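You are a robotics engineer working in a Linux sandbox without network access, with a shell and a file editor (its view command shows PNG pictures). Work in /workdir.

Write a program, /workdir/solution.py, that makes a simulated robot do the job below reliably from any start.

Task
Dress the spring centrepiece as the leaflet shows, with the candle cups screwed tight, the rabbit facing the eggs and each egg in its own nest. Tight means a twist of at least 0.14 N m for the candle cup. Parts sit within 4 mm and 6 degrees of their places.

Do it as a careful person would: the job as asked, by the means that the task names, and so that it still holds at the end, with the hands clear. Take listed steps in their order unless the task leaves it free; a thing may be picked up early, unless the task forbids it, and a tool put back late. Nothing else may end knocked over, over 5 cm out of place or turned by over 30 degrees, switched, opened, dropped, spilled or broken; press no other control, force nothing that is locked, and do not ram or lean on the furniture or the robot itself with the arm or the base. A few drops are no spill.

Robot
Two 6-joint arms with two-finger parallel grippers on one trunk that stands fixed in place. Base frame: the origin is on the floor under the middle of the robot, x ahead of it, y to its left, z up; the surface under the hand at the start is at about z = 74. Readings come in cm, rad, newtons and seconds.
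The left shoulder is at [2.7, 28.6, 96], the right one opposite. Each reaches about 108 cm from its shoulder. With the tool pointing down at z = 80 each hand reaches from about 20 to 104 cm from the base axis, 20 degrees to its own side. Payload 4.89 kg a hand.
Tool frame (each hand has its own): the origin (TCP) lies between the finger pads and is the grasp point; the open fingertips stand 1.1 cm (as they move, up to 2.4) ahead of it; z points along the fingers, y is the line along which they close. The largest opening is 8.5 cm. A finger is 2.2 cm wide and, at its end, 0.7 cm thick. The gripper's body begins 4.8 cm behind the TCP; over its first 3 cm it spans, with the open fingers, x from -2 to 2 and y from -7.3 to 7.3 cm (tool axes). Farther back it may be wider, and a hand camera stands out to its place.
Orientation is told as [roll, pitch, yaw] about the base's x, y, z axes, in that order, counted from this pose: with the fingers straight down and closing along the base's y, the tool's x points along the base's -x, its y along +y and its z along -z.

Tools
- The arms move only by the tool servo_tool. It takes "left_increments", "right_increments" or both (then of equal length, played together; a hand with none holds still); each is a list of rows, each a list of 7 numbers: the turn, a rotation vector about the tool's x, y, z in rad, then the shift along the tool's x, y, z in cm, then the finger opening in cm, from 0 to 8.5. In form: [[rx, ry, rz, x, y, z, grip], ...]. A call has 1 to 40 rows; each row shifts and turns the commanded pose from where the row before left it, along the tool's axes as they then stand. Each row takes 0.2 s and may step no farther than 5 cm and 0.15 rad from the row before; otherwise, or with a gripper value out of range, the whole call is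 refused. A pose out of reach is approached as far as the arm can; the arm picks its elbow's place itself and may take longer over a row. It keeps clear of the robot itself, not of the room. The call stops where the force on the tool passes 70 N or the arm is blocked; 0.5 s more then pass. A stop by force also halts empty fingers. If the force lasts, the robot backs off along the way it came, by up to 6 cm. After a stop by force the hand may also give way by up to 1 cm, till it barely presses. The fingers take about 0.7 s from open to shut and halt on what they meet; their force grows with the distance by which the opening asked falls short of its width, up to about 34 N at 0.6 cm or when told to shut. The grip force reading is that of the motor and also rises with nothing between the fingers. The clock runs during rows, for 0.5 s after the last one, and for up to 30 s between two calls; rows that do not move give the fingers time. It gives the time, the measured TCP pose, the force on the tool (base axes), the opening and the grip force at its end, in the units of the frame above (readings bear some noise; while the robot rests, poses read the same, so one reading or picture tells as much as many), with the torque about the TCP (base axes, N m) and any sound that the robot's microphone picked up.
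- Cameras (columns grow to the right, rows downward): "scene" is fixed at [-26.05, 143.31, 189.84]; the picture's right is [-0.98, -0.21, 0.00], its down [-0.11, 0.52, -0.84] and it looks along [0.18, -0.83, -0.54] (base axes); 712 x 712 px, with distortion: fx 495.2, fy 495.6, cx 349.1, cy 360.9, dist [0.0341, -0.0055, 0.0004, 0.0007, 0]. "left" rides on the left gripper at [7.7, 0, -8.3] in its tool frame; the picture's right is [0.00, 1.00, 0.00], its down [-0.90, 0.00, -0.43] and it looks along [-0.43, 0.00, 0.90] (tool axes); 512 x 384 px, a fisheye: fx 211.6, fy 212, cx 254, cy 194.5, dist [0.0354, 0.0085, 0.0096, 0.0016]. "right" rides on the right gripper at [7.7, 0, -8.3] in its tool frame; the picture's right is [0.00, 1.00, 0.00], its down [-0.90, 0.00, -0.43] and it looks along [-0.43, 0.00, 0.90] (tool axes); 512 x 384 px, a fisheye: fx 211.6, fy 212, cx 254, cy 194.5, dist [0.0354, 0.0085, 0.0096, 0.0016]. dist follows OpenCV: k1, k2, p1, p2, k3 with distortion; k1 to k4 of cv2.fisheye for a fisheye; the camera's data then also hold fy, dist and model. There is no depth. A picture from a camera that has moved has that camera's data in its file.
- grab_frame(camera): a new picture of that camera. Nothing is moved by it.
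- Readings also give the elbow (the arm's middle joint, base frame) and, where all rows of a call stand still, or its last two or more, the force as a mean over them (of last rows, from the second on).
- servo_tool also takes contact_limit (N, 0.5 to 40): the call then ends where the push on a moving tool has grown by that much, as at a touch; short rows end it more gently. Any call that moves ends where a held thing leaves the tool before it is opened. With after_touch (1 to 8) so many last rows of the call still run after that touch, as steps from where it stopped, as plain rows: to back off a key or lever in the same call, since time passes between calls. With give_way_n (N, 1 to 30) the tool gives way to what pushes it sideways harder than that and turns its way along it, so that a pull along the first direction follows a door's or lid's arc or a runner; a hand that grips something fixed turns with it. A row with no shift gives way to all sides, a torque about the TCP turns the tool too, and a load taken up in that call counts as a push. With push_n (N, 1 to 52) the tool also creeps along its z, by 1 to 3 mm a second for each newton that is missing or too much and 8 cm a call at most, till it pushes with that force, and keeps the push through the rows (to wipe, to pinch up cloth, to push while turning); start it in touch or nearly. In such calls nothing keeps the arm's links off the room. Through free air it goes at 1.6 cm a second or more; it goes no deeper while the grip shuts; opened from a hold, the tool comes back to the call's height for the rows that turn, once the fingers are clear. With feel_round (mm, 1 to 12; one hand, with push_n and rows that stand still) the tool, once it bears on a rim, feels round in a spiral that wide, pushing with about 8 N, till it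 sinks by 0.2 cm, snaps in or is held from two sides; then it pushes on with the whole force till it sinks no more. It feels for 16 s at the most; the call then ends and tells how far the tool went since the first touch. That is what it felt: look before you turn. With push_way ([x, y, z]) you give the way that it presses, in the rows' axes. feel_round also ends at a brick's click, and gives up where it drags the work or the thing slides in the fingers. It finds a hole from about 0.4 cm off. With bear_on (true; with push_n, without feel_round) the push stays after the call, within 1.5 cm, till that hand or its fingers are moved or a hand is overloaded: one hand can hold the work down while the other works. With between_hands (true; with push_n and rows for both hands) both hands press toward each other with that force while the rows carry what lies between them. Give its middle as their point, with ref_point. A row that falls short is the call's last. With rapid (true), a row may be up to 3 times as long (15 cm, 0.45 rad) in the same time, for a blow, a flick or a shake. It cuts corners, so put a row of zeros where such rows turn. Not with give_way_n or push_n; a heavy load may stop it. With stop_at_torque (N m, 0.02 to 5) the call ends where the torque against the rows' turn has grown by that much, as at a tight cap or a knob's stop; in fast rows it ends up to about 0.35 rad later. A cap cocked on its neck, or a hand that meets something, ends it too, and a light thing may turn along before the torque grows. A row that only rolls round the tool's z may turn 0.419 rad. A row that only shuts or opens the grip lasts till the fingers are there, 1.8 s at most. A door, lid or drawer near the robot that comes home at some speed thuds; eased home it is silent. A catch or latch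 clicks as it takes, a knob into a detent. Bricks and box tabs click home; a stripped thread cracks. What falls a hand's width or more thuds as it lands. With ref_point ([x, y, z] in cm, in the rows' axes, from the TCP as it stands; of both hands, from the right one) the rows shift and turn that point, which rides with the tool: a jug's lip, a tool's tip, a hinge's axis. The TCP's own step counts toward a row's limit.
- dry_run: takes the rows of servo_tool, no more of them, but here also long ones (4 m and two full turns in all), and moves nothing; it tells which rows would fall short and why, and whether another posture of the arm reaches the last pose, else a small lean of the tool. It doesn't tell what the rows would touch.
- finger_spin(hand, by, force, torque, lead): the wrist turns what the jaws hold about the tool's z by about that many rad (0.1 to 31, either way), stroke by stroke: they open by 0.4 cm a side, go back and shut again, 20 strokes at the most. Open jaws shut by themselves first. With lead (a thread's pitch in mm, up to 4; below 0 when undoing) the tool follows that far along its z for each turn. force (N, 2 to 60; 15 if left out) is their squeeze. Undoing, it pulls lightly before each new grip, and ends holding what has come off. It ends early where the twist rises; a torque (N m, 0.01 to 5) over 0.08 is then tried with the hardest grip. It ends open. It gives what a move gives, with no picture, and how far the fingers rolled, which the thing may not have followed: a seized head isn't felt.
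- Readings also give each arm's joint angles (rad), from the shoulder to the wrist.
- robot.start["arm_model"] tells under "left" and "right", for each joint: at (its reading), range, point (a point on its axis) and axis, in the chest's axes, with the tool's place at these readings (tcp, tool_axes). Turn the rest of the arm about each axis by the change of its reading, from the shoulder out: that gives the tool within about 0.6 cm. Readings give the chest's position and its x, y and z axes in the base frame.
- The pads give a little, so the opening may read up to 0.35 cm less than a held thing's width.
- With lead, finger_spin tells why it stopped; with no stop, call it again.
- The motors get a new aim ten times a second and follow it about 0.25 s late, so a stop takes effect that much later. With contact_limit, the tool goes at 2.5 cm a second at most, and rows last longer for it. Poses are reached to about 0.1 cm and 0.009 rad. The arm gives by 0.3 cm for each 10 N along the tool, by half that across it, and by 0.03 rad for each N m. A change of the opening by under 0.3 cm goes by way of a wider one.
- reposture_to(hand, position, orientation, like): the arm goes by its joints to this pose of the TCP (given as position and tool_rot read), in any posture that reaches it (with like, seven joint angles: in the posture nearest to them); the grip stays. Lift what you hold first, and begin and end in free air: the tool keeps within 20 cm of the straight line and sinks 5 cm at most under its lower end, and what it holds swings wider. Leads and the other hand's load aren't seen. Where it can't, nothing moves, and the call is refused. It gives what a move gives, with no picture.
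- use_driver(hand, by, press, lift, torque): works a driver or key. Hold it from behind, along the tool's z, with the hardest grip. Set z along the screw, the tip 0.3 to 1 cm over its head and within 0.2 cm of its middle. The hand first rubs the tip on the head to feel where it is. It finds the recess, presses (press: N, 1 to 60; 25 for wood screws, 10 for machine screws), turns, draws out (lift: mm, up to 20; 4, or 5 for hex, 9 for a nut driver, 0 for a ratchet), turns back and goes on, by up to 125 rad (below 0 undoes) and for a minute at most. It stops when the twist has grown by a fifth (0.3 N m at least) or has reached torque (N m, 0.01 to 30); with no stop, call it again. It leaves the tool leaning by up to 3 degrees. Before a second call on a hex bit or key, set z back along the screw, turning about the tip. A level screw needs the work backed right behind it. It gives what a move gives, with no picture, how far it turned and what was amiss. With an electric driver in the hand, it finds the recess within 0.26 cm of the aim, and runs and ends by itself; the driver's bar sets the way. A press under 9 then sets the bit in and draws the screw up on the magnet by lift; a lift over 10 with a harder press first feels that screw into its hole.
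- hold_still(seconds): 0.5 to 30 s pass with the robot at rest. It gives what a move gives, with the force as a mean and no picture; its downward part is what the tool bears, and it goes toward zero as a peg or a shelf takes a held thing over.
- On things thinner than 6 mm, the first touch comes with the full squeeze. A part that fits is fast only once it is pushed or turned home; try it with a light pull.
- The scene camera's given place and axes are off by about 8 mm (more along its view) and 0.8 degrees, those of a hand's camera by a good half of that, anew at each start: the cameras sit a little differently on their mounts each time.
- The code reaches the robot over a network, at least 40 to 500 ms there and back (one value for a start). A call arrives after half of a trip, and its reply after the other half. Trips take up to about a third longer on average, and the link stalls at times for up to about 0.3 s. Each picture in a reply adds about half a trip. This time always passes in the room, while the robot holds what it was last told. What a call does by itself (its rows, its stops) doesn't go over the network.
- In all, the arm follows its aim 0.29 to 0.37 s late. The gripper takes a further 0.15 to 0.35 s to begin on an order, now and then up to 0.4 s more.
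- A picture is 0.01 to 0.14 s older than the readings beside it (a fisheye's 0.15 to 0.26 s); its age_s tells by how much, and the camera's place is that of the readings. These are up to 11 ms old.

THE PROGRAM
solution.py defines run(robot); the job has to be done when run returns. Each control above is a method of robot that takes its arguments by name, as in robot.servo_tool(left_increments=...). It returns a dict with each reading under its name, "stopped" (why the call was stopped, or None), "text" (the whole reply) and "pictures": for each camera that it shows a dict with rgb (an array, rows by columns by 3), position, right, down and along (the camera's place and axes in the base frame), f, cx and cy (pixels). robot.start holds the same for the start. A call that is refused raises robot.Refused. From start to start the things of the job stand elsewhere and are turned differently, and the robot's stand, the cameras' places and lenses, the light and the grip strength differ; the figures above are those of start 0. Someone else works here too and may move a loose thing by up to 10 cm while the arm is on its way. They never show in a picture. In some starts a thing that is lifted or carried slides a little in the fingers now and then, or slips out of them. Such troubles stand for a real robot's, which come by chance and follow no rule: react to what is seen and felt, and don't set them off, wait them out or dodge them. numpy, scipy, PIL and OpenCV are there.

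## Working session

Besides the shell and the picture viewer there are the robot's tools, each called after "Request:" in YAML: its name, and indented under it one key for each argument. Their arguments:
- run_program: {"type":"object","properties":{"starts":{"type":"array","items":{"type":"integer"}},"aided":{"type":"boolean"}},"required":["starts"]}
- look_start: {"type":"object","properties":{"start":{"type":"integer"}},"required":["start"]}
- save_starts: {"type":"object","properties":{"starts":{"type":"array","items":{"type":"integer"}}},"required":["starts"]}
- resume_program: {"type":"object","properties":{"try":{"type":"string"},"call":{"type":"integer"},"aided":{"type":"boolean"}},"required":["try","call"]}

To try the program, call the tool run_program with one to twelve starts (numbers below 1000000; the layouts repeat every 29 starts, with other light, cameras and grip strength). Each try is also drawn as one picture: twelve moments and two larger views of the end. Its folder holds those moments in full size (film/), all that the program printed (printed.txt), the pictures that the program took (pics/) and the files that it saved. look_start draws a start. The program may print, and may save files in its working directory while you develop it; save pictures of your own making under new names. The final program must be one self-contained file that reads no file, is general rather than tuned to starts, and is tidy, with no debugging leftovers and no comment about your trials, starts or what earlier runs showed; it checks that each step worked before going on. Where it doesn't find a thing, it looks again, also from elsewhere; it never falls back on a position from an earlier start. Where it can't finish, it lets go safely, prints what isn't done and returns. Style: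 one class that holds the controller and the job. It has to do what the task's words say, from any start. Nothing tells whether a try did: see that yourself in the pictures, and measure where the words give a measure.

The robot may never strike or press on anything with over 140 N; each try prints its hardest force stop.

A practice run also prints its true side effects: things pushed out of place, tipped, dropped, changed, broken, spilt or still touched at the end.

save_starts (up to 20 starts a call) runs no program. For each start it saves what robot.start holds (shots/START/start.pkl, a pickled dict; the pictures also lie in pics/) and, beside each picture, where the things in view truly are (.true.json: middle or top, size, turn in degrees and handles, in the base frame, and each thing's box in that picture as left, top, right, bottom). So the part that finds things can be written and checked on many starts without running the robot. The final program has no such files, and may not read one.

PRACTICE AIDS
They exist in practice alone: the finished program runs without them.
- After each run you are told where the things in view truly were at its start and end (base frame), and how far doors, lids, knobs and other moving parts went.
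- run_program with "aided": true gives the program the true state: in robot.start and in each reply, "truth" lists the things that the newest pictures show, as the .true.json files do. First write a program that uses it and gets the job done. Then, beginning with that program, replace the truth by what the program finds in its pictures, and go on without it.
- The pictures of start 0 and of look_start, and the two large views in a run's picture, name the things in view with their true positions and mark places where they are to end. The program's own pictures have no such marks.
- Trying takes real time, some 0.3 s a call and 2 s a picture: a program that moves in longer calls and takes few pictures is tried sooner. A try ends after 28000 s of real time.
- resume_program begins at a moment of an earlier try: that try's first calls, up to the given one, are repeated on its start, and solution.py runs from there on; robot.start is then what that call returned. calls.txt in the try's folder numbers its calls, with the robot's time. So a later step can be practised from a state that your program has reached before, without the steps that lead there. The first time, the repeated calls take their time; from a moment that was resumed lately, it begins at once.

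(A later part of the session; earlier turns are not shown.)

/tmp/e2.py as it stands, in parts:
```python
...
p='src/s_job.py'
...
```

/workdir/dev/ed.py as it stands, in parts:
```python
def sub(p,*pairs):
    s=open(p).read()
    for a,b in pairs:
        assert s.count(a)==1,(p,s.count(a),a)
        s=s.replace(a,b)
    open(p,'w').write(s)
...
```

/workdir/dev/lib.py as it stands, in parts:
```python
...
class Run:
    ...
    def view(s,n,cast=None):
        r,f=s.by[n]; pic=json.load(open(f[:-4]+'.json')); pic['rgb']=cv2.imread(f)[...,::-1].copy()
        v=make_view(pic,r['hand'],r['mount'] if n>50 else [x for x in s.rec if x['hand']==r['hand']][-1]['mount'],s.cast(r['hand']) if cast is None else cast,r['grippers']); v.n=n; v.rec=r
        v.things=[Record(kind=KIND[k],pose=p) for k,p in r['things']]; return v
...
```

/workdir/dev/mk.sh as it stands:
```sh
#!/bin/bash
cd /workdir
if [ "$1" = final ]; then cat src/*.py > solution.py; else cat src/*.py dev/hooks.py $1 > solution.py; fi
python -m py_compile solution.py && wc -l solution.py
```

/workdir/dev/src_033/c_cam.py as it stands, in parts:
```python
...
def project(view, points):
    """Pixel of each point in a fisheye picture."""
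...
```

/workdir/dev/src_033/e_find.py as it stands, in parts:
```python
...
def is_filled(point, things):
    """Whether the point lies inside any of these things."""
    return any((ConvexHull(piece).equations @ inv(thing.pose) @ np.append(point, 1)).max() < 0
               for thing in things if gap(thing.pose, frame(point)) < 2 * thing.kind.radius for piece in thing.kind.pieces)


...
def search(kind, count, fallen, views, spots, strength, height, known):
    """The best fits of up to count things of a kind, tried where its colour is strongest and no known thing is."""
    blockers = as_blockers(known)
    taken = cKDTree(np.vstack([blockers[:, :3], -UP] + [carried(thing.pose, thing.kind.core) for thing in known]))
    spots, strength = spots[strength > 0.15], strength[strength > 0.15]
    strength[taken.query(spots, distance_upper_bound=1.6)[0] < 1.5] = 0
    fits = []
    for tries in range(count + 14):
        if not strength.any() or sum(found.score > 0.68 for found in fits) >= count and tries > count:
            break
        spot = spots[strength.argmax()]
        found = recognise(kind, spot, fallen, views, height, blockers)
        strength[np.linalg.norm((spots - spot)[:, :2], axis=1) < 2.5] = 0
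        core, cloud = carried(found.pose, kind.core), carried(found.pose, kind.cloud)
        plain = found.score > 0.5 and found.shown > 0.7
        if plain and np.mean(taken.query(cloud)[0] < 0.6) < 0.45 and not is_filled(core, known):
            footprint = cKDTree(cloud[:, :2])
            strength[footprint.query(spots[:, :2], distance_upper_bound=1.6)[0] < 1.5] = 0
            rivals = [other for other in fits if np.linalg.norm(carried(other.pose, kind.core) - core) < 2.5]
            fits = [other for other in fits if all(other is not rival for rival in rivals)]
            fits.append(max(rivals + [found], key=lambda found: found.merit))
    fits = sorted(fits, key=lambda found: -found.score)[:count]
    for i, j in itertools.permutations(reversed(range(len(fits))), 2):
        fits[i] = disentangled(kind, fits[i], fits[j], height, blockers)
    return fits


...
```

```bash
cd /workdir && python - <<'E'
exec(open('dev/ed.py').read())
sub('src/e_find.py',("""        plain = found.score > 0.5 and found.shown > 0.7
        if plain and np.mean(taken.query(cloud)[0] < 0.6) < 0.45 and not is_filled(core, known):
""","""        overlap = np.mean(taken.query(cloud)[0] < 0.6)
        if found.score > 0.5 + 0.6 * overlap and found.shown > 0.7 and overlap < 0.45 and not is_filled(core, known):
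"""))
E
cat dev/regress.py; (timeout 550 python dev/regress.py 032 > /tmp/r0 2>&1 & timeout 550 python dev/regress.py 033 > /tmp/r1 2>&1; wait); cat /tmp/r0 /tmp/r1
```

```text
exec(open('/workdir/dev/fake.py').read())
from multiprocessing import Pool
def one(s):
    R=Run(s); vs=[R.view(r['n']) for r in R.rec[:16]]; c=offline(int(s.split('start')[1])%29)
    c.bed=R.rec[16]['bed']; c.height=c.bed[2,3]; vs=[v for v in vs if v.tool[2,3]>96]
    c.table=find_table(vs,c.height); f=find_leaflet(vs,c.bed); c.leaflet.pose=f.pose; c.find_missing(vs,False)
    old=R.view(R.rec[16]['n']).things; out=[]
    for t in c.things:
        if t.pose is None: out.append('MISSING '+t.kind.name); continue
        d=min([np.linalg.norm(carried(o.pose,o.kind.middle)-carried(t.pose,t.kind.middle)) for o in old if o.kind is t.kind],default=99)
        if d>.3: out.append('%s %.1f %s'%(t.kind.name,d,carried(t.pose,t.kind.middle)))
    return s,'%.2f'%f.score,out
for r in Pool(2).imap(one,sorted(os.path.basename(d) for a in sys.argv[1:] for d in glob.glob('runs/'+a+'_*'))): print(*r)
032_start173 0.75 []
032_start176 0.72 []
032_start190 0.72 []
032_start191 0.76 []
032_start192 0.73 []
032_start193 0.76 ['spool 99.0 [106.91 -62.94  77.5 ]', 'carrot 99.0 [ 86.38 -33.72  78.47]', 'carrot 99.0 [ 70.95 -35.71  78.47]', 'carrot 99.0 [ 81.26 -34.38  78.47]', 'carrot 99.0 [ 76.14 -35.11  78.47]', 'boxwood ball 99.0 [ 81.1  -53.23  75.63]', 'boxwood ball 99.0 [ 68.04 -46.77  75.58]', 'boxwood ball 99.0 [ 98.13 -39.64  75.64]', 'boxwood ball 99.0 [ 66.33 -57.06  75.61]', 'green egg 99.0 [60.75 -5.42 76.35]', 'yellow egg 99.0 [ 63.49 -35.42  76.35]', 'blue egg 99.0 [ 61.17 -28.72  76.35]', 'pink egg 99.0 [ 58.59 -42.81  76.35]', 'fence 99.0 [88.22 18.21 78.7 ]', 'fence 99.0 [82.71 18.   78.7 ]', 'fence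 99.0 [77.19 17.8  78.7 ]', 'rabbit 99.0 [81.84 30.95 78.97]', 'tall candle 99.0 [58.62 13.71 79.25]', 'short candle 99.0 [57.2   6.23 77.5 ]', 'candle cup 99.0 [ 58.62 -14.15  75.6 ]', 'candle cup 99.0 [68.11 30.57 75.6 ]']
032_start194 0.78 []
032_start195 0.72 []
032_start196 0.74 []
032_start197 0.74 []
032_start198 0.76 []
032_start199 0.73 []
033_start200 0.76 []
033_start201 0.75 []
033_start202 0.77 []
033_start203 0.74 []
033_start204 0.72 []
033_start205 0.76 []
033_start206 0.74 []
033_start207 0.74 []
033_start208 0.76 []
033_start209 0.77 ['spool 99.0 [106.95 -63.03  77.5 ]', 'carrot 99.0 [ 85.06 -36.02  78.47]', 'carrot 99.0 [ 79.9  -36.05  78.47]', 'carrot 99.0 [ 74.76 -36.06  78.47]', 'carrot 99.0 [ 69.52 -35.99  78.47]', 'boxwood ball 99.0 [ 91.17 -43.46  75.83]', 'boxwood ball 99.0 [ 71.81 -53.22  75.62]', 'boxwood ball 99.0 [ 82.74 -46.22  75.69]', 'boxwood ball 99.0 [ 58.   -26.19  75.74]', 'green egg 99.0 [61.8  -8.47 76.35]', 'yellow egg 99.0 [ 63.76 -53.92  76.35]', 'blue egg 99.0 [ 58.72 -36.44  76.35]', 'pink egg 99.0 [ 59.13 -45.03  76.35]', 'fence 99.0 [83.43 16.29 78.7 ]', 'fence 99.0 [88.9  17.06 78.7 ]', 'fence 99.0 [77.99 15.52 78.7 ]', 'rabbit 99.0 [66.49 28.02 78.96]', 'tall candle 99.0 [85.95 35.73 79.25]', 'short candle 99.0 [64.3  11.94 77.5 ]', 'candle cup 99.0 [ 58.04 -16.45  75.6 ]', 'candle cup 99.0 [58.19  4.2  75.6 ]']
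033_start210 0.72 []
033_start222 0.77 []
```

```bash
cd /workdir && cat dev/x_drop.py && dev/mk.sh dev/x_drop.py
```

```text
_rng=[None]
class Dropper(Dev):
    def go(self,hand,corners,step=3.0):
        if self.held and self.held.hand==hand and step==2.2:
            k=self.held.thing.kind; key='egg' if 'egg' in k.name else 'candle' if k in (TALL,SHORT) else k.name
            self.seen[key]=self.seen.get(key,0)+1
            if self.drops.get(key)==self.seen[key]:
                poses=self.line(hand,corners,step); n=max(2,int(len(poses)*_rng[0].uniform(.3,.9)))
                self.play(hand,poses[:n])
                say(self.at(),'DROP',k.name,self.held.thing.pose[:3,3],'rel bed',carried(inv(self.bed),self.held.thing.pose[:3,3]))
                self.robot.servo_tool(**{hand+'_increments':[[0]*6+[min(8.5,self.held.width+1.5)]]})
                if self.play(hand,poses[n:] or poses[-1:]): raise RuntimeError('stopped')
                self.set_grip(hand,0); return
        super().go(hand,corners,step)
def run(robot):
    d=Dropper(robot); rng=_rng[0]=np.random.default_rng(int(robot.start['pictures']['left']['rgb'].sum()))
    d.seen={}; d.drops={}
    for k in rng.permutation(5)[:3]:
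        key,n=[('candle cup',2),('candle',2),('egg',4),('boxwood ball',4),('rabbit',1)][k]; d.drops[key]=int(rng.integers(1,n+1))
    print(d.drops)
    try: d.run()
    except KeyboardInterrupt: print('limit')
    except Exception: traceback.print_exc(); say(traceback.format_exc())
    finally:
        _sheet(); print(d.at(),'cpu %.0f mem %d'%(time.process_time(),resource.getrusage(0).ru_maxrss/1024))
LIMIT=1200
1997 solution.py
```

Request:
run_program:
  starts: [200,203,205,208,211,213,214,218]

```text
start 200: the program ran to its end; ended at 1486 s after 669 calls; force stops 0; side effects: none; picture: runs/036_start200/film.png
truly, at the start (base frame, cm): moss bed middle [59.2, -12.1, 76.0], turned -92.0 degrees; picket fence middle [58.3, 16.9, 78.7], turned -82.0 degrees; picket fence middle [63.8, 17.7, 78.7], turned -82.0 degrees; picket fence middle [69.2, 18.6, 78.7], turned -82.0 degrees; wooden carrot middle [49.1, -36.0, 78.5], turned -89.0 degrees; boxwood ball middle [38.2, -17.1, 75.8], turned 102.0 degrees; wooden carrot middle [54.3, -36.0, 78.5], turned -89.0 degrees; boxwood ball middle [74.2, -48.9, 75.8], turned 56.0 degrees; wooden carrot middle [59.5, -35.9, 78.5], turned -89.0 degrees; boxwood ball middle [39.5, -53.7, 75.8], turned -113.0 degrees; wooden carrot middle [64.7, -35.8, 78.5], turned -89.0 degrees; boxwood ball middle [59.5, -52.3, 75.8], turned -23.0 degrees; wooden egg middle [37.9, -34.0, 76.4], turned -97.0 degrees; wooden egg middle [42.2, -42.7, 76.4], turned 48.0 degrees; wooden egg middle [51.7, -49.2, 76.4], turned -17.0 degrees; wooden egg middle [42.5, -26.0, 76.4], turned -72.0 degrees
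truly, at the end (base frame, cm): moss bed middle [59.3, -12.1, 76.0], turned -92.0 degrees; picket fence middle [66.8, -23.3, 78.9], turned -92.0 degrees; picket fence middle [67.1, -12.2, 78.9], turned -92.0 degrees; picket fence middle [67.5, -1.3, 78.9], turned -92.0 degrees; wooden carrot middle [57.6, 0.1, 78.7], turned -77.0 degrees; boxwood ball middle [63.3, 2.8, 78.8], turned 129.0 degrees; wooden carrot middle [56.7, -5.7, 78.7], turned -77.0 degrees; boxwood ball middle [53.1, 3.0, 78.8], turned 42.0 degrees; wooden carrot middle [56.2, -18.2, 78.7], turned -77.0 degrees; boxwood ball middle [62.5, -27.1, 78.8], turned 63.0 degrees; wooden carrot middle [56.9, -24.1, 78.7], turned -75.0 degrees; boxwood ball middle [52.2, -26.8, 78.8], turned -107.0 degrees; wooden egg middle [53.1, -2.3, 78.1], turned -28.0 degrees; wooden egg middle [52.7, -8.8, 78.1], turned 103.0 degrees; wooden egg middle [52.4, -14.8, 78.1], turned 11.0 degrees; wooden egg middle [52.2, -21.3, 78.1], turned 14.0 degrees
{'rabbit': 1, 'egg': 4, 'boxwood ball': 2}
Trouble: the fingers missed the candle cup.
Trouble: the rabbit slipped out of the fingers.
Trouble: the boxwood ball slipped out of the fingers.
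Trouble: the pink egg slipped out of the fingers.
The centrepiece is dressed.
[666 1486] cpu 151 mem 557

start 203: the program ran to its end; ended at 1691 s after 703 calls; force stops 0; side effects: none; picture: runs/036_start203/film.png
truly, at the start (base frame, cm): moss bed middle [77.4, -11.2, 76.0], turned -85.0 degrees; picket fence middle [69.8, 20.4, 78.7], turned -95.0 degrees; picket fence middle [75.2, 19.9, 78.7], turned -95.0 degrees; picket fence middle [80.7, 19.4, 78.7], turned -95.0 degrees; wooden carrot middle [69.5, -36.0, 78.5], turned -90.0 degrees; boxwood ball middle [99.7, -47.8, 75.8], turned 0.0 degrees; wooden carrot middle [74.7, -36.0, 78.5], turned -90.0 degrees; boxwood ball middle [80.0, -45.8, 76.4], turned -48.0 degrees; wooden carrot middle [79.9, -36.0, 78.5], turned -90.0 degrees; boxwood ball middle [59.1, -33.7, 75.8], turned 48.0 degrees; wooden carrot middle [85.1, -36.0, 78.5], turned -90.0 degrees; boxwood ball middle [68.1, -50.3, 75.8], turned 26.0 degrees; wooden egg middle [59.2, -51.0, 76.4], turned -104.0 degrees; wooden egg middle [68.1, -58.3, 76.4], turned -99.0 degrees; wooden egg middle [76.8, -54.1, 76.4], turned -154.0 degrees; wooden egg middle [56.6, -21.2, 76.4], turned 164.0 degrees
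truly, at the end (base frame, cm): moss bed middle [77.4, -11.2, 76.0], turned -85.0 degrees; picket fence middle [86.1, -21.4, 78.9], turned -85.0 degrees; picket fence middle [85.2, -10.4, 78.9], turned -86.0 degrees; picket fence middle [84.3, 0.4, 78.9], turned -85.0 degrees; wooden carrot middle [74.3, 0.9, 78.7], turned -85.0 degrees; boxwood ball middle [82.1, -25.7, 78.8], turned 170.0 degrees; wooden carrot middle [74.1, -5.2, 78.7], turned -70.0 degrees; boxwood ball middle [72.1, -26.6, 78.8], turned -175.0 degrees; wooden carrot middle [75.1, -17.6, 78.7], turned -86.0 degrees; boxwood ball middle [79.8, 4.1, 78.8], turned 108.0 degrees; wooden carrot middle [76.4, -23.4, 78.7], turned -71.0 degrees; boxwood ball middle [69.5, 3.1, 78.8], turned 95.0 degrees; wooden egg middle [70.1, -2.3, 78.1], turned 21.0 degrees; wooden egg middle [70.6, -8.6, 78.1], turned 95.0 degrees; wooden egg middle [71.1, -14.7, 78.1], turned -133.0 degrees; wooden egg middle [71.7, -21.0, 78.1], turned -116.0 degrees
{'egg': 3, 'candle cup': 2, 'rabbit': 1}
Trouble: the candle cup slipped out of the fingers.
Trouble: the rabbit slipped out of the fingers.
Trouble: the fingers missed the rabbit.
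Trouble: no grasp takes the rabbit to its place.
Trouble: no grasp takes the rabbit to its place.
Trouble: the blue egg slipped out of the fingers.
The centrepiece is dressed.
[700 1691] cpu 303 mem 484

start 205: the program ran to its end; ended at 1276 s after 565 calls; force stops 0; side effects: none; picture: runs/036_start205/film.png
truly, at the start (base frame, cm): moss bed middle [60.8, -7.0, 76.0], turned -90.0 degrees; picket fence middle [55.6, 20.7, 78.7], turned -95.0 degrees; picket fence middle [61.1, 20.3, 78.7], turned -95.0 degrees; picket fence middle [66.6, 19.8, 78.7], turned -95.0 degrees; wooden carrot middle [56.2, -32.5, 78.5], turned -90.0 degrees; boxwood ball middle [56.2, -38.5, 78.6], turned -90.0 degrees; wooden carrot middle [61.4, -32.5, 78.5], turned -90.0 degrees; boxwood ball middle [74.1, -47.6, 75.8], turned 133.0 degrees; wooden carrot middle [66.6, -32.5, 78.5], turned -90.0 degrees; boxwood ball middle [45.8, -43.9, 75.8], turned -126.0 degrees; wooden carrot middle [71.8, -32.5, 78.5], turned -90.0 degrees; boxwood ball middle [75.0, -22.4, 75.8], turned 161.0 degrees; wooden egg middle [43.6, -10.4, 76.4], turned -10.0 degrees; wooden egg middle [54.2, -46.2, 76.4], turned 140.0 degrees; wooden egg middle [45.7, -30.0, 76.4], turned -172.0 degrees; wooden egg middle [45.1, 0.5, 76.4], turned 86.0 degrees
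truly, at the end (base frame, cm): moss bed middle [60.8, -7.0, 76.0], turned -90.0 degrees; picket fence middle [68.8, -7.1, 78.9], turned -90.0 degrees; picket fence middle [68.8, -18.1, 78.9], turned -90.0 degrees; picket fence middle [68.7, 4.0, 78.9], turned -90.0 degrees; wooden carrot middle [58.9, 5.2, 78.7], turned -45.0 degrees; boxwood ball middle [64.4, 7.8, 78.8], turned -45.0 degrees; wooden carrot middle [58.0, -0.8, 78.7], turned -90.0 degrees; boxwood ball middle [64.3, -21.9, 78.8], turned 132.0 degrees; wooden carrot middle [58.0, -13.2, 78.7], turned -89.0 degrees; boxwood ball middle [54.3, 7.9, 78.8], turned 14.0 degrees; wooden carrot middle [58.8, -19.2, 78.7], turned -75.0 degrees; boxwood ball middle [54.2, -21.7, 78.8], turned 171.0 degrees; wooden egg middle [54.1, 2.3, 78.1], turned 48.0 degrees; wooden egg middle [54.4, -3.9, 78.1], turned -173.0 degrees; wooden egg middle [54.1, -10.2, 78.1], turned -171.0 degrees; wooden egg middle [54.3, -16.4, 78.1], turned 145.0 degrees
{'candle': 2, 'candle cup': 2, 'rabbit': 1}
Trouble: the candle cup slipped out of the fingers.
Trouble: the rabbit slipped out of the fingers.
Trouble: the fingers missed the boxwood ball.
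Trouble: the fingers missed the boxwood ball.
Trouble: the tall candle slipped out of the fingers.
The centrepiece is dressed.
[562 1276] cpu 84 mem 524

start 208: the program ran to its end; ended at 2214 s after 897 calls; force stops 0; side effects: none; picture: runs/036_start208/film.png
truly, at the start (base frame, cm): moss bed middle [76.5, -13.5, 76.0], turned -91.0 degrees; picket fence middle [75.8, 20.5, 78.7], turned -116.0 degrees; picket fence middle [80.8, 18.1, 78.7], turned -116.0 degrees; picket fence middle [85.7, 15.7, 78.7], turned -116.0 degrees; wooden carrot middle [69.5, -36.0, 78.5], turned -90.0 degrees; boxwood ball middle [64.3, -45.0, 75.8], turned -134.0 degrees; wooden carrot middle [74.7, -36.0, 78.5], turned -90.0 degrees; boxwood ball middle [73.8, -50.3, 75.8], turned -135.0 degrees; wooden carrot middle [79.9, -36.0, 78.5], turned -90.0 degrees; boxwood ball middle [63.5, -54.8, 75.7], turned 16.0 degrees; wooden carrot middle [85.1, -36.0, 78.5], turned -90.0 degrees; boxwood ball middle [95.5, -43.4, 75.8], turned -128.0 degrees; wooden egg middle [57.7, -24.9, 76.4], turned -104.0 degrees; wooden egg middle [81.6, -50.3, 76.4], turned -59.0 degrees; wooden egg middle [60.2, -39.4, 76.4], turned 87.0 degrees; wooden egg middle [60.3, -3.7, 76.4], turned -13.0 degrees
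truly, at the end (base frame, cm): moss bed middle [76.5, -13.5, 76.0], turned -91.0 degrees; picket fence middle [84.1, -24.6, 78.9], turned -91.0 degrees; picket fence middle [84.6, -13.7, 78.9], turned -91.0 degrees; picket fence middle [84.7, -2.7, 78.9], turned 89.0 degrees; wooden carrot middle [74.8, -1.3, 78.7], turned -74.0 degrees; boxwood ball middle [69.5, -28.2, 78.8], turned 5.0 degrees; wooden carrot middle [73.9, -7.1, 78.7], turned -77.0 degrees; boxwood ball middle [79.6, -28.4, 78.8], turned 58.0 degrees; wooden carrot middle [73.6, -19.6, 78.7], turned -91.0 degrees; boxwood ball middle [80.4, 1.3, 78.8], turned 136.0 degrees; wooden carrot middle [74.2, -25.6, 78.7], turned -77.0 degrees; boxwood ball middle [70.2, 1.6, 78.8], turned 89.0 degrees; wooden egg middle [70.1, -3.8, 78.1], turned -16.0 degrees; wooden egg middle [70.1, -10.1, 78.1], turned -21.0 degrees; wooden egg middle [69.9, -16.5, 78.1], turned 103.0 degrees; wooden egg middle [69.8, -22.7, 78.1], turned 45.0 degrees
{'egg': 3, 'rabbit': 1, 'candle cup': 2}
Trouble: the candle cup slipped out of the fingers.
Trouble: the rabbit slipped out of the fingers.
Trouble: the rabbit wasn't found.
Trouble: the rabbit wasn't found.
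Trouble: the rabbit wasn't found.
Trouble: the blue egg slipped out of the fingers.
Trouble: the rabbit wasn't found.
Trouble: the rabbit wasn't found.
Trouble: the rabbit wasn't found.
Trouble: the rabbit wasn't found.
Not done: rabbit.
[894 2214] cpu 740 mem 400

start 211: the program ran to its end; ended at 1437 s after 661 calls; force stops 0; side effects: none; picture: runs/036_start211/film.png
truly, at the start (base frame, cm): moss bed middle [64.0, -1.4, 76.0], turned -87.0 degrees; picket fence middle [58.8, 26.2, 78.7], turned -92.0 degrees; picket fence middle [64.3, 26.0, 78.7], turned -92.0 degrees; picket fence middle [69.8, 25.8, 78.7], turned -92.0 degrees; wooden carrot middle [54.5, -26.0, 78.5], turned -90.0 degrees; boxwood ball middle [82.4, -28.5, 75.8], turned -174.0 degrees; wooden carrot middle [59.7, -26.0, 78.5], turned -90.0 degrees; boxwood ball middle [57.9, -35.8, 75.8], turned 76.0 degrees; wooden carrot middle [64.9, -26.0, 78.5], turned -90.0 degrees; boxwood ball middle [79.0, -40.8, 75.8], turned 99.0 degrees; wooden carrot middle [70.1, -26.0, 78.5], turned -90.0 degrees; boxwood ball middle [62.3, -44.8, 75.8], turned 133.0 degrees; wooden egg middle [48.4, -35.9, 76.4], turned -47.0 degrees; wooden egg middle [47.6, -46.0, 76.4], turned 90.0 degrees; wooden egg middle [45.2, -20.9, 76.4], turned -120.0 degrees; wooden egg middle [45.7, 8.5, 76.4], turned -127.0 degrees
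truly, at the end (base frame, cm): moss bed middle [64.0, -1.4, 76.0], turned -87.0 degrees; picket fence middle [72.6, -12.0, 78.9], turned -87.0 degrees; picket fence middle [72.0, -0.9, 78.9], turned -87.0 degrees; picket fence middle [71.3, 10.0, 78.9], turned -87.0 degrees; wooden carrot middle [61.3, 10.7, 78.7], turned -86.0 degrees; boxwood ball middle [68.7, -16.1, 78.8], turned -131.0 degrees; wooden carrot middle [60.9, 4.7, 78.7], turned -87.0 degrees; boxwood ball middle [58.3, -16.6, 78.8], turned 92.0 degrees; wooden carrot middle [61.6, -7.8, 78.7], turned -86.0 degrees; boxwood ball middle [56.5, 13.0, 78.8], turned -160.0 degrees; wooden carrot middle [62.8, -13.6, 78.7], turned -72.0 degrees; boxwood ball middle [66.6, 13.7, 78.8], turned 123.0 degrees; wooden egg middle [57.0, 7.7, 78.1], turned 61.0 degrees; wooden egg middle [57.4, 1.3, 78.1], turned 153.0 degrees; wooden egg middle [57.7, -4.9, 78.1], turned 48.0 degrees; wooden egg middle [57.9, -11.1, 78.1], turned -168.0 degrees
{'candle cup': 2, 'boxwood ball': 2, 'egg': 2}
Trouble: the candle cup slipped out of the fingers.
Trouble: the candle cup doesn't sit right.
Trouble: the boxwood ball slipped out of the fingers.
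Trouble: the yellow egg slipped out of the fingers.
Trouble: the fingers missed the yellow egg.
The centrepiece is dressed.
[658 1437] cpu 102 mem 523

start 213: the program ran to its end; ended at 1477 s after 640 calls; force stops 0; side effects: none; picture: runs/036_start213/film.png
truly, at the start (base frame, cm): moss bed middle [73.9, -1.6, 76.0], turned -87.0 degrees; picket fence middle [69.5, 25.4, 78.7], turned -82.0 degrees; picket fence middle [74.9, 26.2, 78.7], turned -82.0 degrees; picket fence middle [80.4, 26.9, 78.7], turned -82.0 degrees; wooden carrot middle [64.5, -26.0, 78.5], turned -90.0 degrees; boxwood ball middle [73.9, -44.9, 75.8], turned 23.0 degrees; wooden carrot middle [69.7, -26.0, 78.5], turned -90.0 degrees; boxwood ball middle [95.5, -34.9, 75.8], turned 99.0 degrees; wooden carrot middle [74.9, -26.0, 78.5], turned -90.0 degrees; boxwood ball middle [65.8, -40.4, 75.8], turned 150.0 degrees; wooden carrot middle [80.1, -26.0, 78.5], turned -90.0 degrees; boxwood ball middle [54.4, -34.0, 75.8], turned -92.0 degrees; wooden egg middle [57.3, -47.1, 76.4], turned -3.0 degrees; wooden egg middle [58.5, -24.9, 76.4], turned -98.0 degrees; wooden egg middle [53.2, -14.2, 76.4], turned 57.0 degrees; wooden egg middle [53.7, 8.3, 76.4], turned -179.0 degrees
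truly, at the end (base frame, cm): moss bed middle [73.9, -1.7, 76.0], turned -87.0 degrees; picket fence middle [82.3, -12.3, 78.9], turned -87.0 degrees; picket fence middle [81.7, -1.3, 78.9], turned -87.0 degrees; picket fence middle [81.3, 9.7, 78.9], turned -87.0 degrees; wooden carrot middle [71.2, 10.4, 78.7], turned -87.0 degrees; boxwood ball middle [78.1, -16.4, 78.8], turned 63.0 degrees; wooden carrot middle [70.7, 4.5, 78.7], turned -88.0 degrees; boxwood ball middle [68.0, -16.9, 78.8], turned 38.0 degrees; wooden carrot middle [71.4, -8.1, 78.7], turned -88.0 degrees; boxwood ball middle [76.6, 13.4, 78.8], turned 123.0 degrees; wooden carrot middle [72.5, -14.0, 78.7], turned -72.0 degrees; boxwood ball middle [66.6, 12.9, 78.8], turned -43.0 degrees; wooden egg middle [66.9, 7.3, 78.1], turned 105.0 degrees; wooden egg middle [67.0, 1.2, 78.1], turned -66.0 degrees; wooden egg middle [67.4, -5.2, 78.1], turned -32.0 degrees; wooden egg middle [67.8, -11.5, 78.1], turned 108.0 degrees
{'candle': 2, 'egg': 2, 'rabbit': 1}
Trouble: the rabbit slipped out of the fingers.
Trouble: the yellow egg slipped out of the fingers.
Trouble: the yellow egg has slid too far in the fingers.
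Trouble: the tall candle slipped out of the fingers.
The centrepiece is dressed.
[637 1477] cpu 111 mem 473

start 214: the program ran to its end; ended at 2593 s after 1135 calls; force stops 0; side effects: cp ball1 on the floor; picture: runs/036_start214/film.png
truly, at the start (base frame, cm): moss bed middle [71.6, 2.4, 76.0], turned -88.0 degrees; picket fence middle [68.1, 32.6, 78.7], turned -89.0 degrees; picket fence middle [73.6, 32.6, 78.7], turned -89.0 degrees; picket fence middle [79.1, 32.7, 78.7], turned -89.0 degrees; wooden carrot middle [64.5, -21.0, 78.5], turned -90.0 degrees; boxwood ball middle [68.9, -33.3, 75.8], turned -90.0 degrees; wooden carrot middle [69.7, -21.0, 78.5], turned -90.0 degrees; boxwood ball middle [53.8, -23.3, 75.8], turned -47.0 degrees; wooden carrot middle [74.9, -21.0, 78.5], turned -90.0 degrees; boxwood ball middle [85.5, -34.7, 75.8], turned -110.0 degrees; wooden carrot middle [80.1, -21.0, 78.5], turned -90.0 degrees; boxwood ball middle [88.9, -20.2, 75.8], turned 130.0 degrees; wooden egg middle [56.1, 3.5, 76.4], turned 117.0 degrees; wooden egg middle [70.9, -40.7, 76.4], turned 45.0 degrees; wooden egg middle [53.2, -2.8, 76.4], turned -44.0 degrees; wooden egg middle [54.2, -11.8, 76.4], turned -142.0 degrees
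truly, at the end (base frame, cm): moss bed middle [71.5, 2.4, 76.0], turned -88.0 degrees; picket fence middle [79.7, -8.4, 78.9], turned -88.0 degrees; picket fence middle [79.4, 2.6, 78.9], turned 92.0 degrees; picket fence middle [79.0, 13.6, 78.9], turned 92.0 degrees; wooden carrot middle [69.2, 14.6, 78.7], turned -84.0 degrees; boxwood ball middle [74.8, 17.3, 78.8], turned 115.0 degrees; wooden carrot middle [68.5, 8.5, 78.7], turned -59.0 degrees; boxwood ball middle [72.4, -29.8, 1.8], turned 112.0 degrees; wooden carrot middle [68.9, -3.9, 78.7], turned -89.0 degrees; boxwood ball middle [75.6, -12.6, 78.8], turned 62.0 degrees; wooden carrot middle [69.9, -9.9, 78.7], turned -74.0 degrees; boxwood ball middle [64.5, 17.1, 78.8], turned -154.0 degrees; wooden egg middle [64.7, 11.6, 78.1], turned 59.0 degrees; wooden egg middle [64.9, 5.4, 78.1], turned 92.0 degrees; wooden egg middle [64.9, -1.0, 78.1], turned 86.0 degrees; wooden egg middle [65.2, -7.2, 78.1], turned -14.0 degrees
{'boxwood ball': 3, 'candle': 2, 'rabbit': 1}
Trouble: the rabbit slipped out of the fingers.
Trouble: no grasp takes the rabbit to its place.
Trouble: no grasp takes the rabbit to its place.
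Trouble: the boxwood ball slipped out of the fingers.
Trouble: the boxwood ball wasn't found.
Trouble: the boxwood ball wasn't found.
Trouble: the boxwood ball wasn't found.
Trouble: the boxwood ball wasn't found.
Trouble: the tall candle slipped out of the fingers.
Trouble: no grasp takes the rabbit to its place.
Trouble: no grasp takes the rabbit to its place.
Trouble: the boxwood ball wasn't found.
Trouble: the boxwood ball wasn't found.
Trouble: no grasp takes the rabbit to its place.
Trouble: no free way for the left hand.
Trouble: no free way for the left hand.
Trouble: no free way for the left hand.
Trouble: no free way for the left hand.
Trouble: no free way for the left hand.
Trouble: the boxwood ball wasn't found.
Trouble: the boxwood ball wasn't found.
Not done: rabbit, boxwood ball.
[1132 2593] cpu 619 mem 535

start 218: the program ran to its end; ended at 2498 s after 991 calls; force stops 0; side effects: none; picture: runs/036_start218/film.png
truly, at the start (base frame, cm): moss bed middle [69.2, -8.4, 76.0], turned -88.0 degrees; picket fence middle [67.4, 19.4, 78.7], turned -78.0 degrees; picket fence middle [72.8, 20.6, 78.7], turned -78.0 degrees; picket fence middle [78.2, 21.7, 78.7], turned -78.0 degrees; wooden carrot middle [59.5, -31.0, 78.5], turned -90.0 degrees; boxwood ball middle [52.3, -23.1, 75.8], turned 65.0 degrees; wooden carrot middle [64.7, -31.0, 78.5], turned -90.0 degrees; boxwood ball middle [57.0, -47.0, 75.8], turned 49.0 degrees; wooden carrot middle [69.9, -31.0, 78.5], turned -90.0 degrees; boxwood ball middle [80.5, -44.0, 75.8], turned -71.0 degrees; wooden carrot middle [75.1, -31.0, 78.5], turned -90.0 degrees; boxwood ball middle [50.7, -34.9, 75.8], turned -148.0 degrees; wooden egg middle [65.0, -52.4, 76.4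], turned -93.0 degrees; wooden egg middle [50.8, -14.8, 76.4], turned -26.0 degrees; wooden egg middle [55.0, -55.9, 76.4], turned -40.0 degrees; wooden egg middle [50.2, -6.8, 76.4], turned 141.0 degrees
truly, at the end (base frame, cm): moss bed middle [69.2, -8.4, 76.0], turned -88.0 degrees; picket fence middle [77.4, -19.1, 78.9], turned -88.0 degrees; picket fence middle [77.1, -8.1, 78.9], turned -88.0 degrees; picket fence middle [76.7, 2.9, 78.9], turned -88.0 degrees; wooden carrot middle [66.8, 3.8, 78.7], turned -88.0 degrees; boxwood ball middle [72.4, 6.6, 78.8], turned 122.0 degrees; wooden carrot middle [66.2, -2.2, 78.7], turned -73.0 degrees; boxwood ball middle [62.3, 6.5, 78.8], turned 107.0 degrees; wooden carrot middle [66.6, -14.7, 78.7], turned -88.0 degrees; boxwood ball middle [63.3, -23.4, 78.8], turned 107.0 degrees; wooden carrot middle [67.5, -20.6, 78.7], turned -73.0 degrees; boxwood ball middle [73.0, -23.3, 78.8], turned 62.0 degrees; wooden egg middle [62.4, 0.8, 78.1], turned 20.0 degrees; wooden egg middle [62.5, -5.4, 78.1], turned 47.0 degrees; wooden egg middle [62.8, -11.7, 78.1], turned 42.0 degrees; wooden egg middle [62.9, -17.9, 78.1], turned -157.0 degrees
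{'egg': 2, 'rabbit': 1, 'candle': 1}
Trouble: the rabbit slipped out of the fingers.
Trouble: the fingers missed the rabbit.
Trouble: no grasp takes the rabbit to its place.
Trouble: the rabbit wasn't found.
Trouble: the rabbit wasn't found.
Trouble: the yellow egg slipped out of the fingers.
Trouble: the short candle slipped out of the fingers.
Trouble: no free way for the right hand.
Trouble: no free way for the right hand.
The centrepiece is dressed.
[988 2498] cpu 728 mem 596
```

```bash
cd /workdir; for s in 208 214 218; do echo == $s; grep -n "rabbit" runs/036_start$s/log.txt | cut -c1-200 | head -40; done; ls runs/036_start208/film; python - <<'E'
from PIL import Image
import glob
ims=[]
for s in (208,214):
    im=Image.open(f'/workdir/runs/036_start{s}/film.png'); print(im.size)
E
cat dev/ends.py
```

```text
== 208
60:[205 571] PLAN rabbit [66.73 20.07 73.97] lean 0 left  [2.18 0.   2.03] cost 1.5 tilt 15 15 room 2.0 2.0 cpu 32
63:[213 593] DROP rabbit [ 78.46 -13.55  85.01] rel bed [ 1.94 -0.04 11.04]
64:[214 596]   lose rabbit [ 78.71 -13.53  79.59]
65:[214 596] TROUBLE fill RuntimeError('the rabbit slipped out of the fingers')
66:[225 614] SEARCH rabbit [ 79.11 -13.53  76.97] None
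67:[249 683] SEARCH rabbit None None
68:[273 748] SEARCH rabbit None None
69:[273 748] TROUBLE look_for LookupError("the rabbit wasn't found")
70:[297 811] SEARCH rabbit None None
71:[321 875] SEARCH rabbit None None
72:[321 875] TROUBLE fill LookupError("the rabbit wasn't found")
73:[345 938] SEARCH rabbit None None
74:[369 1003] SEARCH rabbit None None
75:[369 1003] TROUBLE fill LookupError("the rabbit wasn't found")
143:[564 1422] SEARCH rabbit [ 69.9  -10.19  76.97] None
187:[683 1663] SEARCH rabbit None None
188:[707 1730] SEARCH rabbit None None
189:[707 1730] TROUBLE fill LookupError("the rabbit wasn't found")
190:[731 1793] SEARCH rabbit None None
191:[755 1857] SEARCH rabbit None None
192:[755 1857] TROUBLE fill LookupError("the rabbit wasn't found")
211:[800 1952] SEARCH rabbit None None
212:[824 2017] SEARCH rabbit None None
213:[824 2017] TROUBLE fill LookupError("the rabbit wasn't found")
214:[848 2080] SEARCH rabbit None None
215:[872 2147] SEARCH rabbit None None
216:[872 2147] TROUBLE fill LookupError("the rabbit wasn't found")
== 214
36:[149 453] PLAN rabbit [55.52 47.26 73.99] lean 0 left  [2.18 0.   2.03] cost 0.9 tilt 0 0 room 2.0 2.0 cpu 18
39:[157 473] DROP rabbit [59.83 37.08 88.07] rel bed [-10.62  35.01  14.08]
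40:[158 480]   lose rabbit [73.69  2.55 79.28]
41:[158 480] TROUBLE fill RuntimeError('the rabbit slipped out of the fingers')
42:[168 496] SEARCH rabbit [74.12  2.52 76.99] None
43:[192 564] SEARCH rabbit None (array([64.91, 37.26, 77.95]), 84)
44:[192 564]   lose rabbit [60.96 34.66 77.02]
45:[192 564] TROUBLE fill LookupError('no grasp takes the rabbit to its place')
46:[202 615] SEARCH rabbit [64.91 37.26 76.99] (array([65.08, 37.28, 78.17]), 82)
47:[202 615]   lose rabbit [61.13 34.76 77.07]
48:[202 615] TROUBLE fill LookupError('no grasp takes the rabbit to its place')
95:[330 905] SEARCH rabbit [64.55 16.98 76.99] None
97:[354 971] SEARCH rabbit None (array([64.92, 37.28, 77.98]), 87)
226:[854 2002]   lose rabbit [60.91 34.71 77.3 ]
227:[854 2002] TROUBLE fill LookupError('no grasp takes the rabbit to its place')
229:[863 2018] SEARCH rabbit [64.92 37.28 76.99] None
231:[888 2082] SEARCH rabbit None (array([64.82, 37.35, 77.49]), 87)
232:[888 2082]   lose rabbit [60.89 34.65 76.86]
233:[888 2082] TROUBLE fill LookupError('no grasp takes the rabbit to its place')
235:[912 2146] SEARCH rabbit None (array([64.99, 37.35, 78.  ]), 83)
258:[1004 2338]   lose rabbit [61.04 34.75 77.06]
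259:[1004 2338] TROUBLE fill LookupError('no grasp takes the rabbit to its place')
261:[1013 2353] SEARCH rabbit [64.99 37.35 76.99] (array([65.32, 37.02, 77.29]), 82)
262:[1013 2353] PLAN rabbit [61.05 34.82 76.97] lean 82 left  [2.18 0.   2.03] cost 4.7 tilt 45 45 room 2.0 1.7 cpu 581
264:[1013 2353] PLAN rabbit [61.05 34.82 76.97] lean 82 left  [2.18 0.   2.03] cost 6.6 tilt 45 45 room 2.0 1.7 cpu 581
266:[1013 2353] PLAN rabbit [61.05 34.82 76.97] lean 82 left  [2.18 0.   2.03] cost 7.3 tilt 57 30 room 2.0 1.3 cpu 581
268:[1013 2353] PLAN rabbit [61.05 34.82 76.97] lean 82 left  [2.18 0.   2.03] cost 8.1 tilt 45 45 room 2.0 1.7 cpu 583
270:[1013 2353] PLAN rabbit [61.05 34.82 76.97] lean 82 left  [2.18 0.   2.03] cost 9.7 tilt 57 30 room 2.0 1.3 cpu 584
== 218
51:[185 537] PLAN rabbit [54.39 33.25 74.  ] lean 0 left  [2.18 0.   2.03] cost 1.4 tilt 0 0 room 2.0 2.0 cpu 28
54:[193 560] DROP rabbit [70.6  -6.66 85.28] rel bed [ 1.51  1.65 11.28]
55:[194 563]   lose rabbit [71.28 -8.3  79.52]
56:[194 563] TROUBLE fill RuntimeError('the rabbit slipped out of the fingers')
57:[205 583] SEARCH rabbit [71.7  -8.29 77.  ] (array([ 72.27, -11.85,  81.72]), 44)
58:[205 583] PLAN rabbit [71.53 -8.33 78.51] lean 44 right  [2.18 0.   2.03] cost 1.9 tilt 23 30 room 1.2 2.0 cpu 76
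60:[212 627] TROUBLE fill RuntimeError('the fingers missed the rabbit')
61:[212 627] PLAN rabbit [71.55 -8.38 78.63] lean 42 right  [2.18 0.   2.03] cost 2.3 tilt 30 15 room 1.4 2.0 cpu 76
62:[215 630]   lose rabbit [71.55 -8.38 78.63]
63:[224 648] SEARCH rabbit [ 72.23 -11.82  77.  ] (array([72.86, -8.86, 80.33]), 87)
65:[224 648]   lose rabbit [72.11 -4.15 79.68]
66:[224 648] TROUBLE fill LookupError('no grasp takes the rabbit to its place')
67:[233 692] SEARCH rabbit [72.86 -8.86 77.  ] None
68:[258 763] SEARCH rabbit None None
69:[282 829] SEARCH rabbit None None
70:[282 829] TROUBLE look_for LookupError("the rabbit wasn't found")
71:[306 894] SEARCH rabbit None None
72:[330 960] SEARCH rabbit None None
73:[330 960] TROUBLE fill LookupError("the rabbit wasn't found")
139:[514 1366] SEARCH rabbit [ 62.47 -11.64  77.  ] None
141:[538 1433] SEARCH rabbit None (array([72.8 , -8.68, 79.86]), 94)
173:[641 1686]   lose rabbit [72.18 -3.9  79.75]
174:[652 1702] SEARCH rabbit [72.8  -8.68 77.  ] None
175:[676 1771] SEARCH rabbit None None
176:[700 1838] SEARCH rabbit None (array([72.3 , -8.61, 79.09]), 91)
225:[836 2134] PLAN rabbit [71.75 -3.84 79.5 ] lean 91 right RELAY [-17.57  -3.28   3.6 ] cost 16.8 tilt 29 27 room 0.4 2.0 cpu 654
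227:[840 2147] PLAN rabbit [71.44 -4.19 79.9 ] lean 95 right RELAY [-17.57  -3.28   3.6 ] cost 15.9 tilt 30 27 room 0.6 2.0 cpu 658
232:[857 2184] PLAN rabbit [ 50.81 -12.08  77.86] lean 90 right  [2.18 0.   2.03] cost 5.1 tilt 57 45 room 1.0 1.7 cpu 663
233:[861 2197]   lose rabbit [ 50.81 -12.08  77.86]
234:[872 2221] SEARCH rabbit [ 50.2  -16.85  77.  ] (array([ 50.12, -18.64,  76.38]), 105)
236:[872 2221] PLAN rabbit [ 49.92 -13.99  77.59] lean 105 right RELAY [-19.53  -4.05   0.  ] cost 13.2 tilt 45 60 room 2.0 2.0 cpu 690
237:[875 2254]   lose rabbit [ 49.92 -13.99  77.59]
238:[885 2269] SEARCH rabbit [ 50.12 -18.64  77.  ] (array([ 49.97, -18.61,  76.53]), 105)
240:[885 2269] PLAN rabbit [ 49.97 -13.96  77.78] lean 105 right RELAY [-19.53  -4.05   0.  ] cost 13.2 tilt 45 60 room 2.0 2.0 cpu 712
246:[908 2335] PLAN rabbit [ 49.77 -12.91  74.  ] lean 0 left  [2.18 0.   2.03] cost 2.7 tilt 30 30 room 2.0 1.3 cpu 715
251:[927 2384]   inspect rabbit True 0.65/1.3 [-0.09 -0.04  0.1 ] [0.3 1.4 1.3]
280:[986 2486]   inspect rabbit True 0.69/2.9 [-0.07 -0.02  0.06] [ 0.1 -0.2 -0.4]
00_0s.png
01_39s.png
02_83s.png
03_195s.png
04_296s.png
05_486s.png
06_606s.png
07_908s.png
08_1287s.png
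09_1614s.png
10_1890s.png
11_2214s.png
(1280, 1000)
(1280, 1000)
import cv2,glob,numpy as np,sys
ims=[]
for d in sorted(glob.glob(f'runs/{sys.argv[1]}_start*')):
    f=sorted(glob.glob(d+'/pics/*.png'),key=lambda s:int(s.split('/')[-1].split('_')[0]))[-2]
    im=cv2.resize(cv2.imread(f)[70:270,150:450],None,fx=1.6,fy=1.6,interpolation=cv2.INTER_CUBIC)
    cv2.putText(im,d[-3:],(4,20),0,.7,(0,0,0),2); ims.append(im)
while len(ims)%4: ims.append(ims[0]*0)
cv2.imwrite('dev/a.png',np.vstack([np.hstack(ims[i:i+4]) for i in range(0,len(ims),4)]))
```

```bash
cd /workdir && cat dev/lib.py | sed -n 55,130p; sed -n 60,140p src/b_things.py; python - <<'E'
exec(open('/workdir/dev/lib.py').read())
ims=[]
for run,last,pt in (('036_start208',225,[79,-13,80]),('036_start214',202,[65,37,78]),('036_start203',0,None)):
    if not last: continue
    R=Run(run)
    for n in [r['n'] for r in R.rec if r['n']<=last][-3:]:
        v=R.view(n); p=project(v,np.array([pt],float))[0].astype(int); im=v.picture['rgb'] if 'rgb' in v.picture else None
        im=np.pad(im,((80,80),(80,80),(0,0)))[p[1]:p[1]+160,p[0]:p[0]+160]
        ims.append(cv2.resize(im[...,::-1],None,fx=2.5,fy=2.5,interpolation=cv2.INTER_CUBIC))
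cv2.imwrite('/workdir/dev/a.png',np.vstack([np.hstack(ims[:3]),np.hstack(ims[3:6])]))
E
```

```text
KIND={k.name:k for k in [CARROT,BALL,GREEN,YELLOW,BLUE,PINK,FENCE,RABBIT,TALL,SHORT,SPOOL,CUP,LEAFLET]}
def world(s):
    w=pickle.load(open(f'{ROOT}/dev/cache/world{s}.pkl','rb')); w['things']=[Record(kind=KIND[n],pose=p) for n,p in w['things']]; return w
import json

class Run:
    def __init__(s,name):
        s.casts={}; s.dir=f'{ROOT}/runs/{name}'; s.rec=pickle.load(open(s.dir+'/records.pkl','rb'))
        fs=[f for f in sorted(glob.glob(s.dir+'/pics/*.png'),key=lambda f:int(os.path.basename(f).split('_')[0])) if not os.path.basename(f).startswith('000')]
        fs=fs[len(fs)-len(s.rec):]
        s.by={r['n']:(r,f) for r,f in zip(s.rec,fs)}
    def cast(s,hand):
        if hand not in s.casts:
            c=np.zeros(3)
            for _ in range(2): c=np.median([s.view(r['n'],c).cast for r in s.rec[:16] if r['hand']==hand],0)
            s.casts[hand]=c
        return s.casts[hand]
    def view(s,n,cast=None):
        r,f=s.by[n]; pic=json.load(open(f[:-4]+'.json')); pic['rgb']=cv2.imread(f)[...,::-1].copy()
        v=make_view(pic,r['hand'],r['mount'] if n>50 else [x for x in s.rec if x['hand']==r['hand']][-1]['mount'],s.cast(r['hand']) if cast is None else cast,r['grippers']); v.n=n; v.rec=r
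        v.things=[Record(kind=KIND[k],pose=p) for k,p in r['things']]; return v
    def show(s,ns,cols=3,scale=1,name='a'):
        ims=[]
        for n in ns:
            im=cv2.resize(s.view(n).rgb,None,fx=scale,fy=scale); cv2.putText(im,str(n),(4,16),0,.6,(255,255,0),2); ims.append(im)
        tile(ims,cols,name)
def zoom(v,c,half=7,size=300):
    c=np.array(c,float); e=v.pose[:3,3]; l=unit(c-e)
    r=unit(np.cross(l,UP+[.01,0,0])); dn=np.cross(l,r)
    g=grid(*[np.linspace(-half,half,size)]*2); im=np.ascontiguousarray(sample(v.rgb,project(v,c+g[...,:1]*dn+g[...,1:]*r)))
    cv2.putText(im,str(v.n),(4,16),0,.6,(255,255,0),2); return im
    return Record(name=name, pieces=pieces, tints=tints, core=np.array(core, float), holds=holds, turns=turns,
                  rims=[[lathe([ring]) for ring in rings] for rings in rims], roam=roam, rests=[turn(rest) for rest in rests],
                  racked=racked, seat=seat, mouth=mouth, wobble=wobble, play=np.array(play), crisp=crisp, middle=middle,
                  radius=radius, corners=corners, cloud=skin(pieces, max(0.6, radius / 28)))


def rabbit_pieces():
    pair = lambda x, y, z, radii, pitch: [ovoid([x, s * y, z], radii, pitch) for s in (1, -1)]
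    body = [lathe([(2.73, 0), (2.73, 1.17)]), ovoid([-0.94, 0, 3.61], [2.73, 2.21, 2.48]),
            ovoid([0.22, 0, 5.91], [1.67, 1.62, 2.42], 0.1), ovoid([-3.64, 0, 2.42], [0.61, 0.64, 0.66]),
            *pair(-1.12, 1.64, 2.88, [1.92, 1.11, 1.62], 0.05), *pair(1.78, 0.73, 4.68, [0.45, 0.37, 1.37], -0.25)]
    head = [ovoid([0.74, 0, 8.34], [1.79, 1.42, 1.59]), ovoid([2.0, 0, 8.18], [0.89, 0.75, 0.72]),
            *pair(-1.41, 0.92, 8.68, [1.93, 0.47, 0.7], -0.26)]
    return body + [carried(frame([0, -0.08, 0], yawed(0.34)), piece) for piece in head]


def fence_pieces():
    picket = np.vstack([block([-0.4, 0.4], [-0.6, 0.6], [1.6, 6.65]), block([-0.4, 0.4], [0], [7.4])])
    return ([picket + [0, y, 0] for y in (-4.2, -2.1, 0, 2.1, 4.2)]
            + [block([-0.22, 0.22], [-4.95, 4.95], [z, z + 0.8]) for z in (2.5, 5.0)]
            + [lathe([(0.32, 0), (0.32, 1.7)], 12) + [0, y, 0] for y in (-4.2, 4.2)])


def leaflet_pieces():
    side = lambda corners: np.array([(x, y, z) for x, z in corners for y in np.linspace(-20.8, 20.8, 3)])
    return [side([(0, 0), (0.3, 0), (15.1, 26.2), (15.4, 26.2)]), side([(0.3, 0), (7.5, 12.5), (18.8, 0)])]


def candle(name, height):
    holds = (grasps([0, 0, height - 2.5], 4.0, (0, 1.2), TILTS + (90,))
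             + grasps([0, 0, 2.5], 4.0, (1.2,), (90, 120, 135), cost=1.0)
             + [hold for z in (1.0, height / 2, height - 1.0) for hold in grasps([0, 0, z], 4.0, (1.6,), (90,), cost=3.0)])
    if height < 7.5:
        holds += grasps([0, 0, height / 2], height, (1.8,), (90,), skews=(np.pi / 2,), cost=4.0)
    return make_kind(name, [lathe([(2.0, 0), (2.0, height)])], ["wax"], [0, 0, height / 2], holds, roam=2.0,
                     rests=[LYING, [0, 0.8, 0]], seat=4.67, mouth=6.15)


def egg(colour):
    profile = [(0.57, 0), (1.04, 0.3), (1.47, 0.8), (1.63, 1.4), (1.68, 2), (1.63, 2.6), (1.48, 3.2), (1.22, 3.8),
               (0.87, 4.3), (0.38, 4.6), (0.05, 4.7)]
    holds = (grasps([0, 0, 2.1], 3.35, (1.65, 1.3), TILTS + (90, 115))
             + grasps([0, 0, 2.2], 3.55, (1.5,), (70, 90, 110), skews=(0.5, -0.5)))
    return make_kind(colour + " egg", [lathe(profile)], [colour], [0, 0, 2.2], holds, rests=[[0, 1.74, 0], [0, 1.0, 0]],
                     seat=1.7, wobble=0.25, play=(0.45, 0.12))


LYING, TILTS = [0, np.pi / 2, 0], (0, 15, 30, 45, 57, 70)
TALL, SHORT = candle("tall candle", 10.5), candle("short candle", 7.0)
GREEN, YELLOW, BLUE, PINK = (egg(colour) for colour in ("green", "yellow", "blue", "pink"))
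BALL = make_kind("boxwood ball", [ovoid([0, 0, 5.8], 1.85), lathe([(0.4, 0), (0.4, 4.2)], 12)], ["box", "bark"], [0, 0, 5.8],
                 grasps([0, 0, 5.8], 3.6, (1.2, 1.55), (0, 20, 35, 45, 55, 70, 90, 120), blind=0.6)
                 + grasps([0, 0, 5.8], 3.6, (1.4,), (70, 90), skews=(0.6, -0.6))
                 + grasps([0, 0, 5.8], 3.6, (1.8,), (90,), skews=(0, 0.3, -0.3), spare=0.7, cost=3.0)
                 + grasps([0, 0, 2.6], 0.8, (1.5, 1.95), (90,), spare=0.7, cost=1.5)
                 + grasps([0, 0, 1.2], 0.8, (1.5,), (115, 135), cost=3.0),
                 roam=0.8, rests=[[0, tilt, 0] for tilt in (1.57, 0.75, 1.3, 1.85, 2.35)], racked=0.8, seat=1.0,
                 play=(0.45, 0.09))
CARROT = make_kind("carrot", [lathe([(0.3, 0), (0.69, 2), (0.85, 3.5), (0.91, 4.4), (0.78, 5.0)], 16),
                              lathe([(0.25, 5), (0.58, 7.35)], 12)], ["carrot", "leaf"], [0, 0, 3.7],
                   grasps([0, 0, 4.3], 1.8, (1.1, 1.9, 2.15), TILTS + (90,)), rests=[[0, 1.42, 0]], racked=0.8, seat=1.0)
CUP = make_kind("candle cup", [lathe([(2.4, 1.35), (2.53, 1.6), (2.53, 3.2)]), lathe([(1.45, 0), (1.45, 0.4), (0.8, 1.35)])],
                ["brass"], [0, 0, 2.2],
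                grasps([0, 0, 2.4], 5.0, (0.45, 1.2), TILTS) + grasps([0, 0, 1.75], 5.0, (1.5,), (135, 147)),
                rims=[[(2.53, 3.2), (2.13, 3.1), (2.13, 1.77)], [(1.45, 0), (0.38, 0)]], roam=1.6,
                rests=[[0, 0.9, 0], LYING], seat=3.33, mouth=4.1, wobble=0.04, play=(0.4, 0.12), crisp=0.82)
RABBIT = make_kind("rabbit", rabbit_pieces(), ["fur", "turf"], [-0.4, 0, 4.8],
                   grasps([0.6, 0, 6.2], 3.35, (1.2,), (0, 15, 30, 45), (0, np.pi), spare=2.4)
                   + grasps([-0.7, 0, 4.3], 5.8, (1.4,), (30, 45, 60, 90), (np.pi / 2, -np.pi / 2), spare=1.8, cost=2.0)
                   + grasps([0, 0, 0.6], 5.45, (1.3,), (90, 110), (1.1, 1.57, 2.0), cost=3.0),
                   rests=[[1.64, 0.52, 0], [-1.65, 0.36, 0], [0.94, -1.28, 0], LYING, [0.2, -0.55, 0], [-0.35, -0.6, 0]],
                   turns=1, roam=2.0, seat=2.03, play=(0.34, 0.055))
FENCE = make_kind("fence", fence_pieces(), ["paint"], [0, 0, 4.5],
                  grasps([0, 0, 5.5], 0.8, (0.5, 1.5), (0, 15, 30, 45), (np.pi / 2,), spare=1.2)
                  + grasps([0, 2.1, 5.5], 0.8, (0.8,), (0, 15), (np.pi / 2, -np.pi / 2), spare=1.2, cost=1.0)
                  + grasps([0, 2.4, 4.5], 5.8, (1.6,), (90,), skews=(np.pi / 2, -np.pi / 2)),
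                  turns=2, roam=3.6, rests=[[0, tilt, 0] for tilt in (1.57, 0.5, 1.2, 1.95)], racked=1.0, seat=1.2)
SPOOL = make_kind("spool", [lathe([(3.2, 0), (4.0, 1.2), (4.0, 5.8), (3.2, 7.0)])], ["twine"], [0, 0, 3.5], roam=2.0,
                  crisp=0.8)
LEAFLET = make_kind("leaflet", leaflet_pieces(), ["paper"], [3, 0, 4], turns=1)
```

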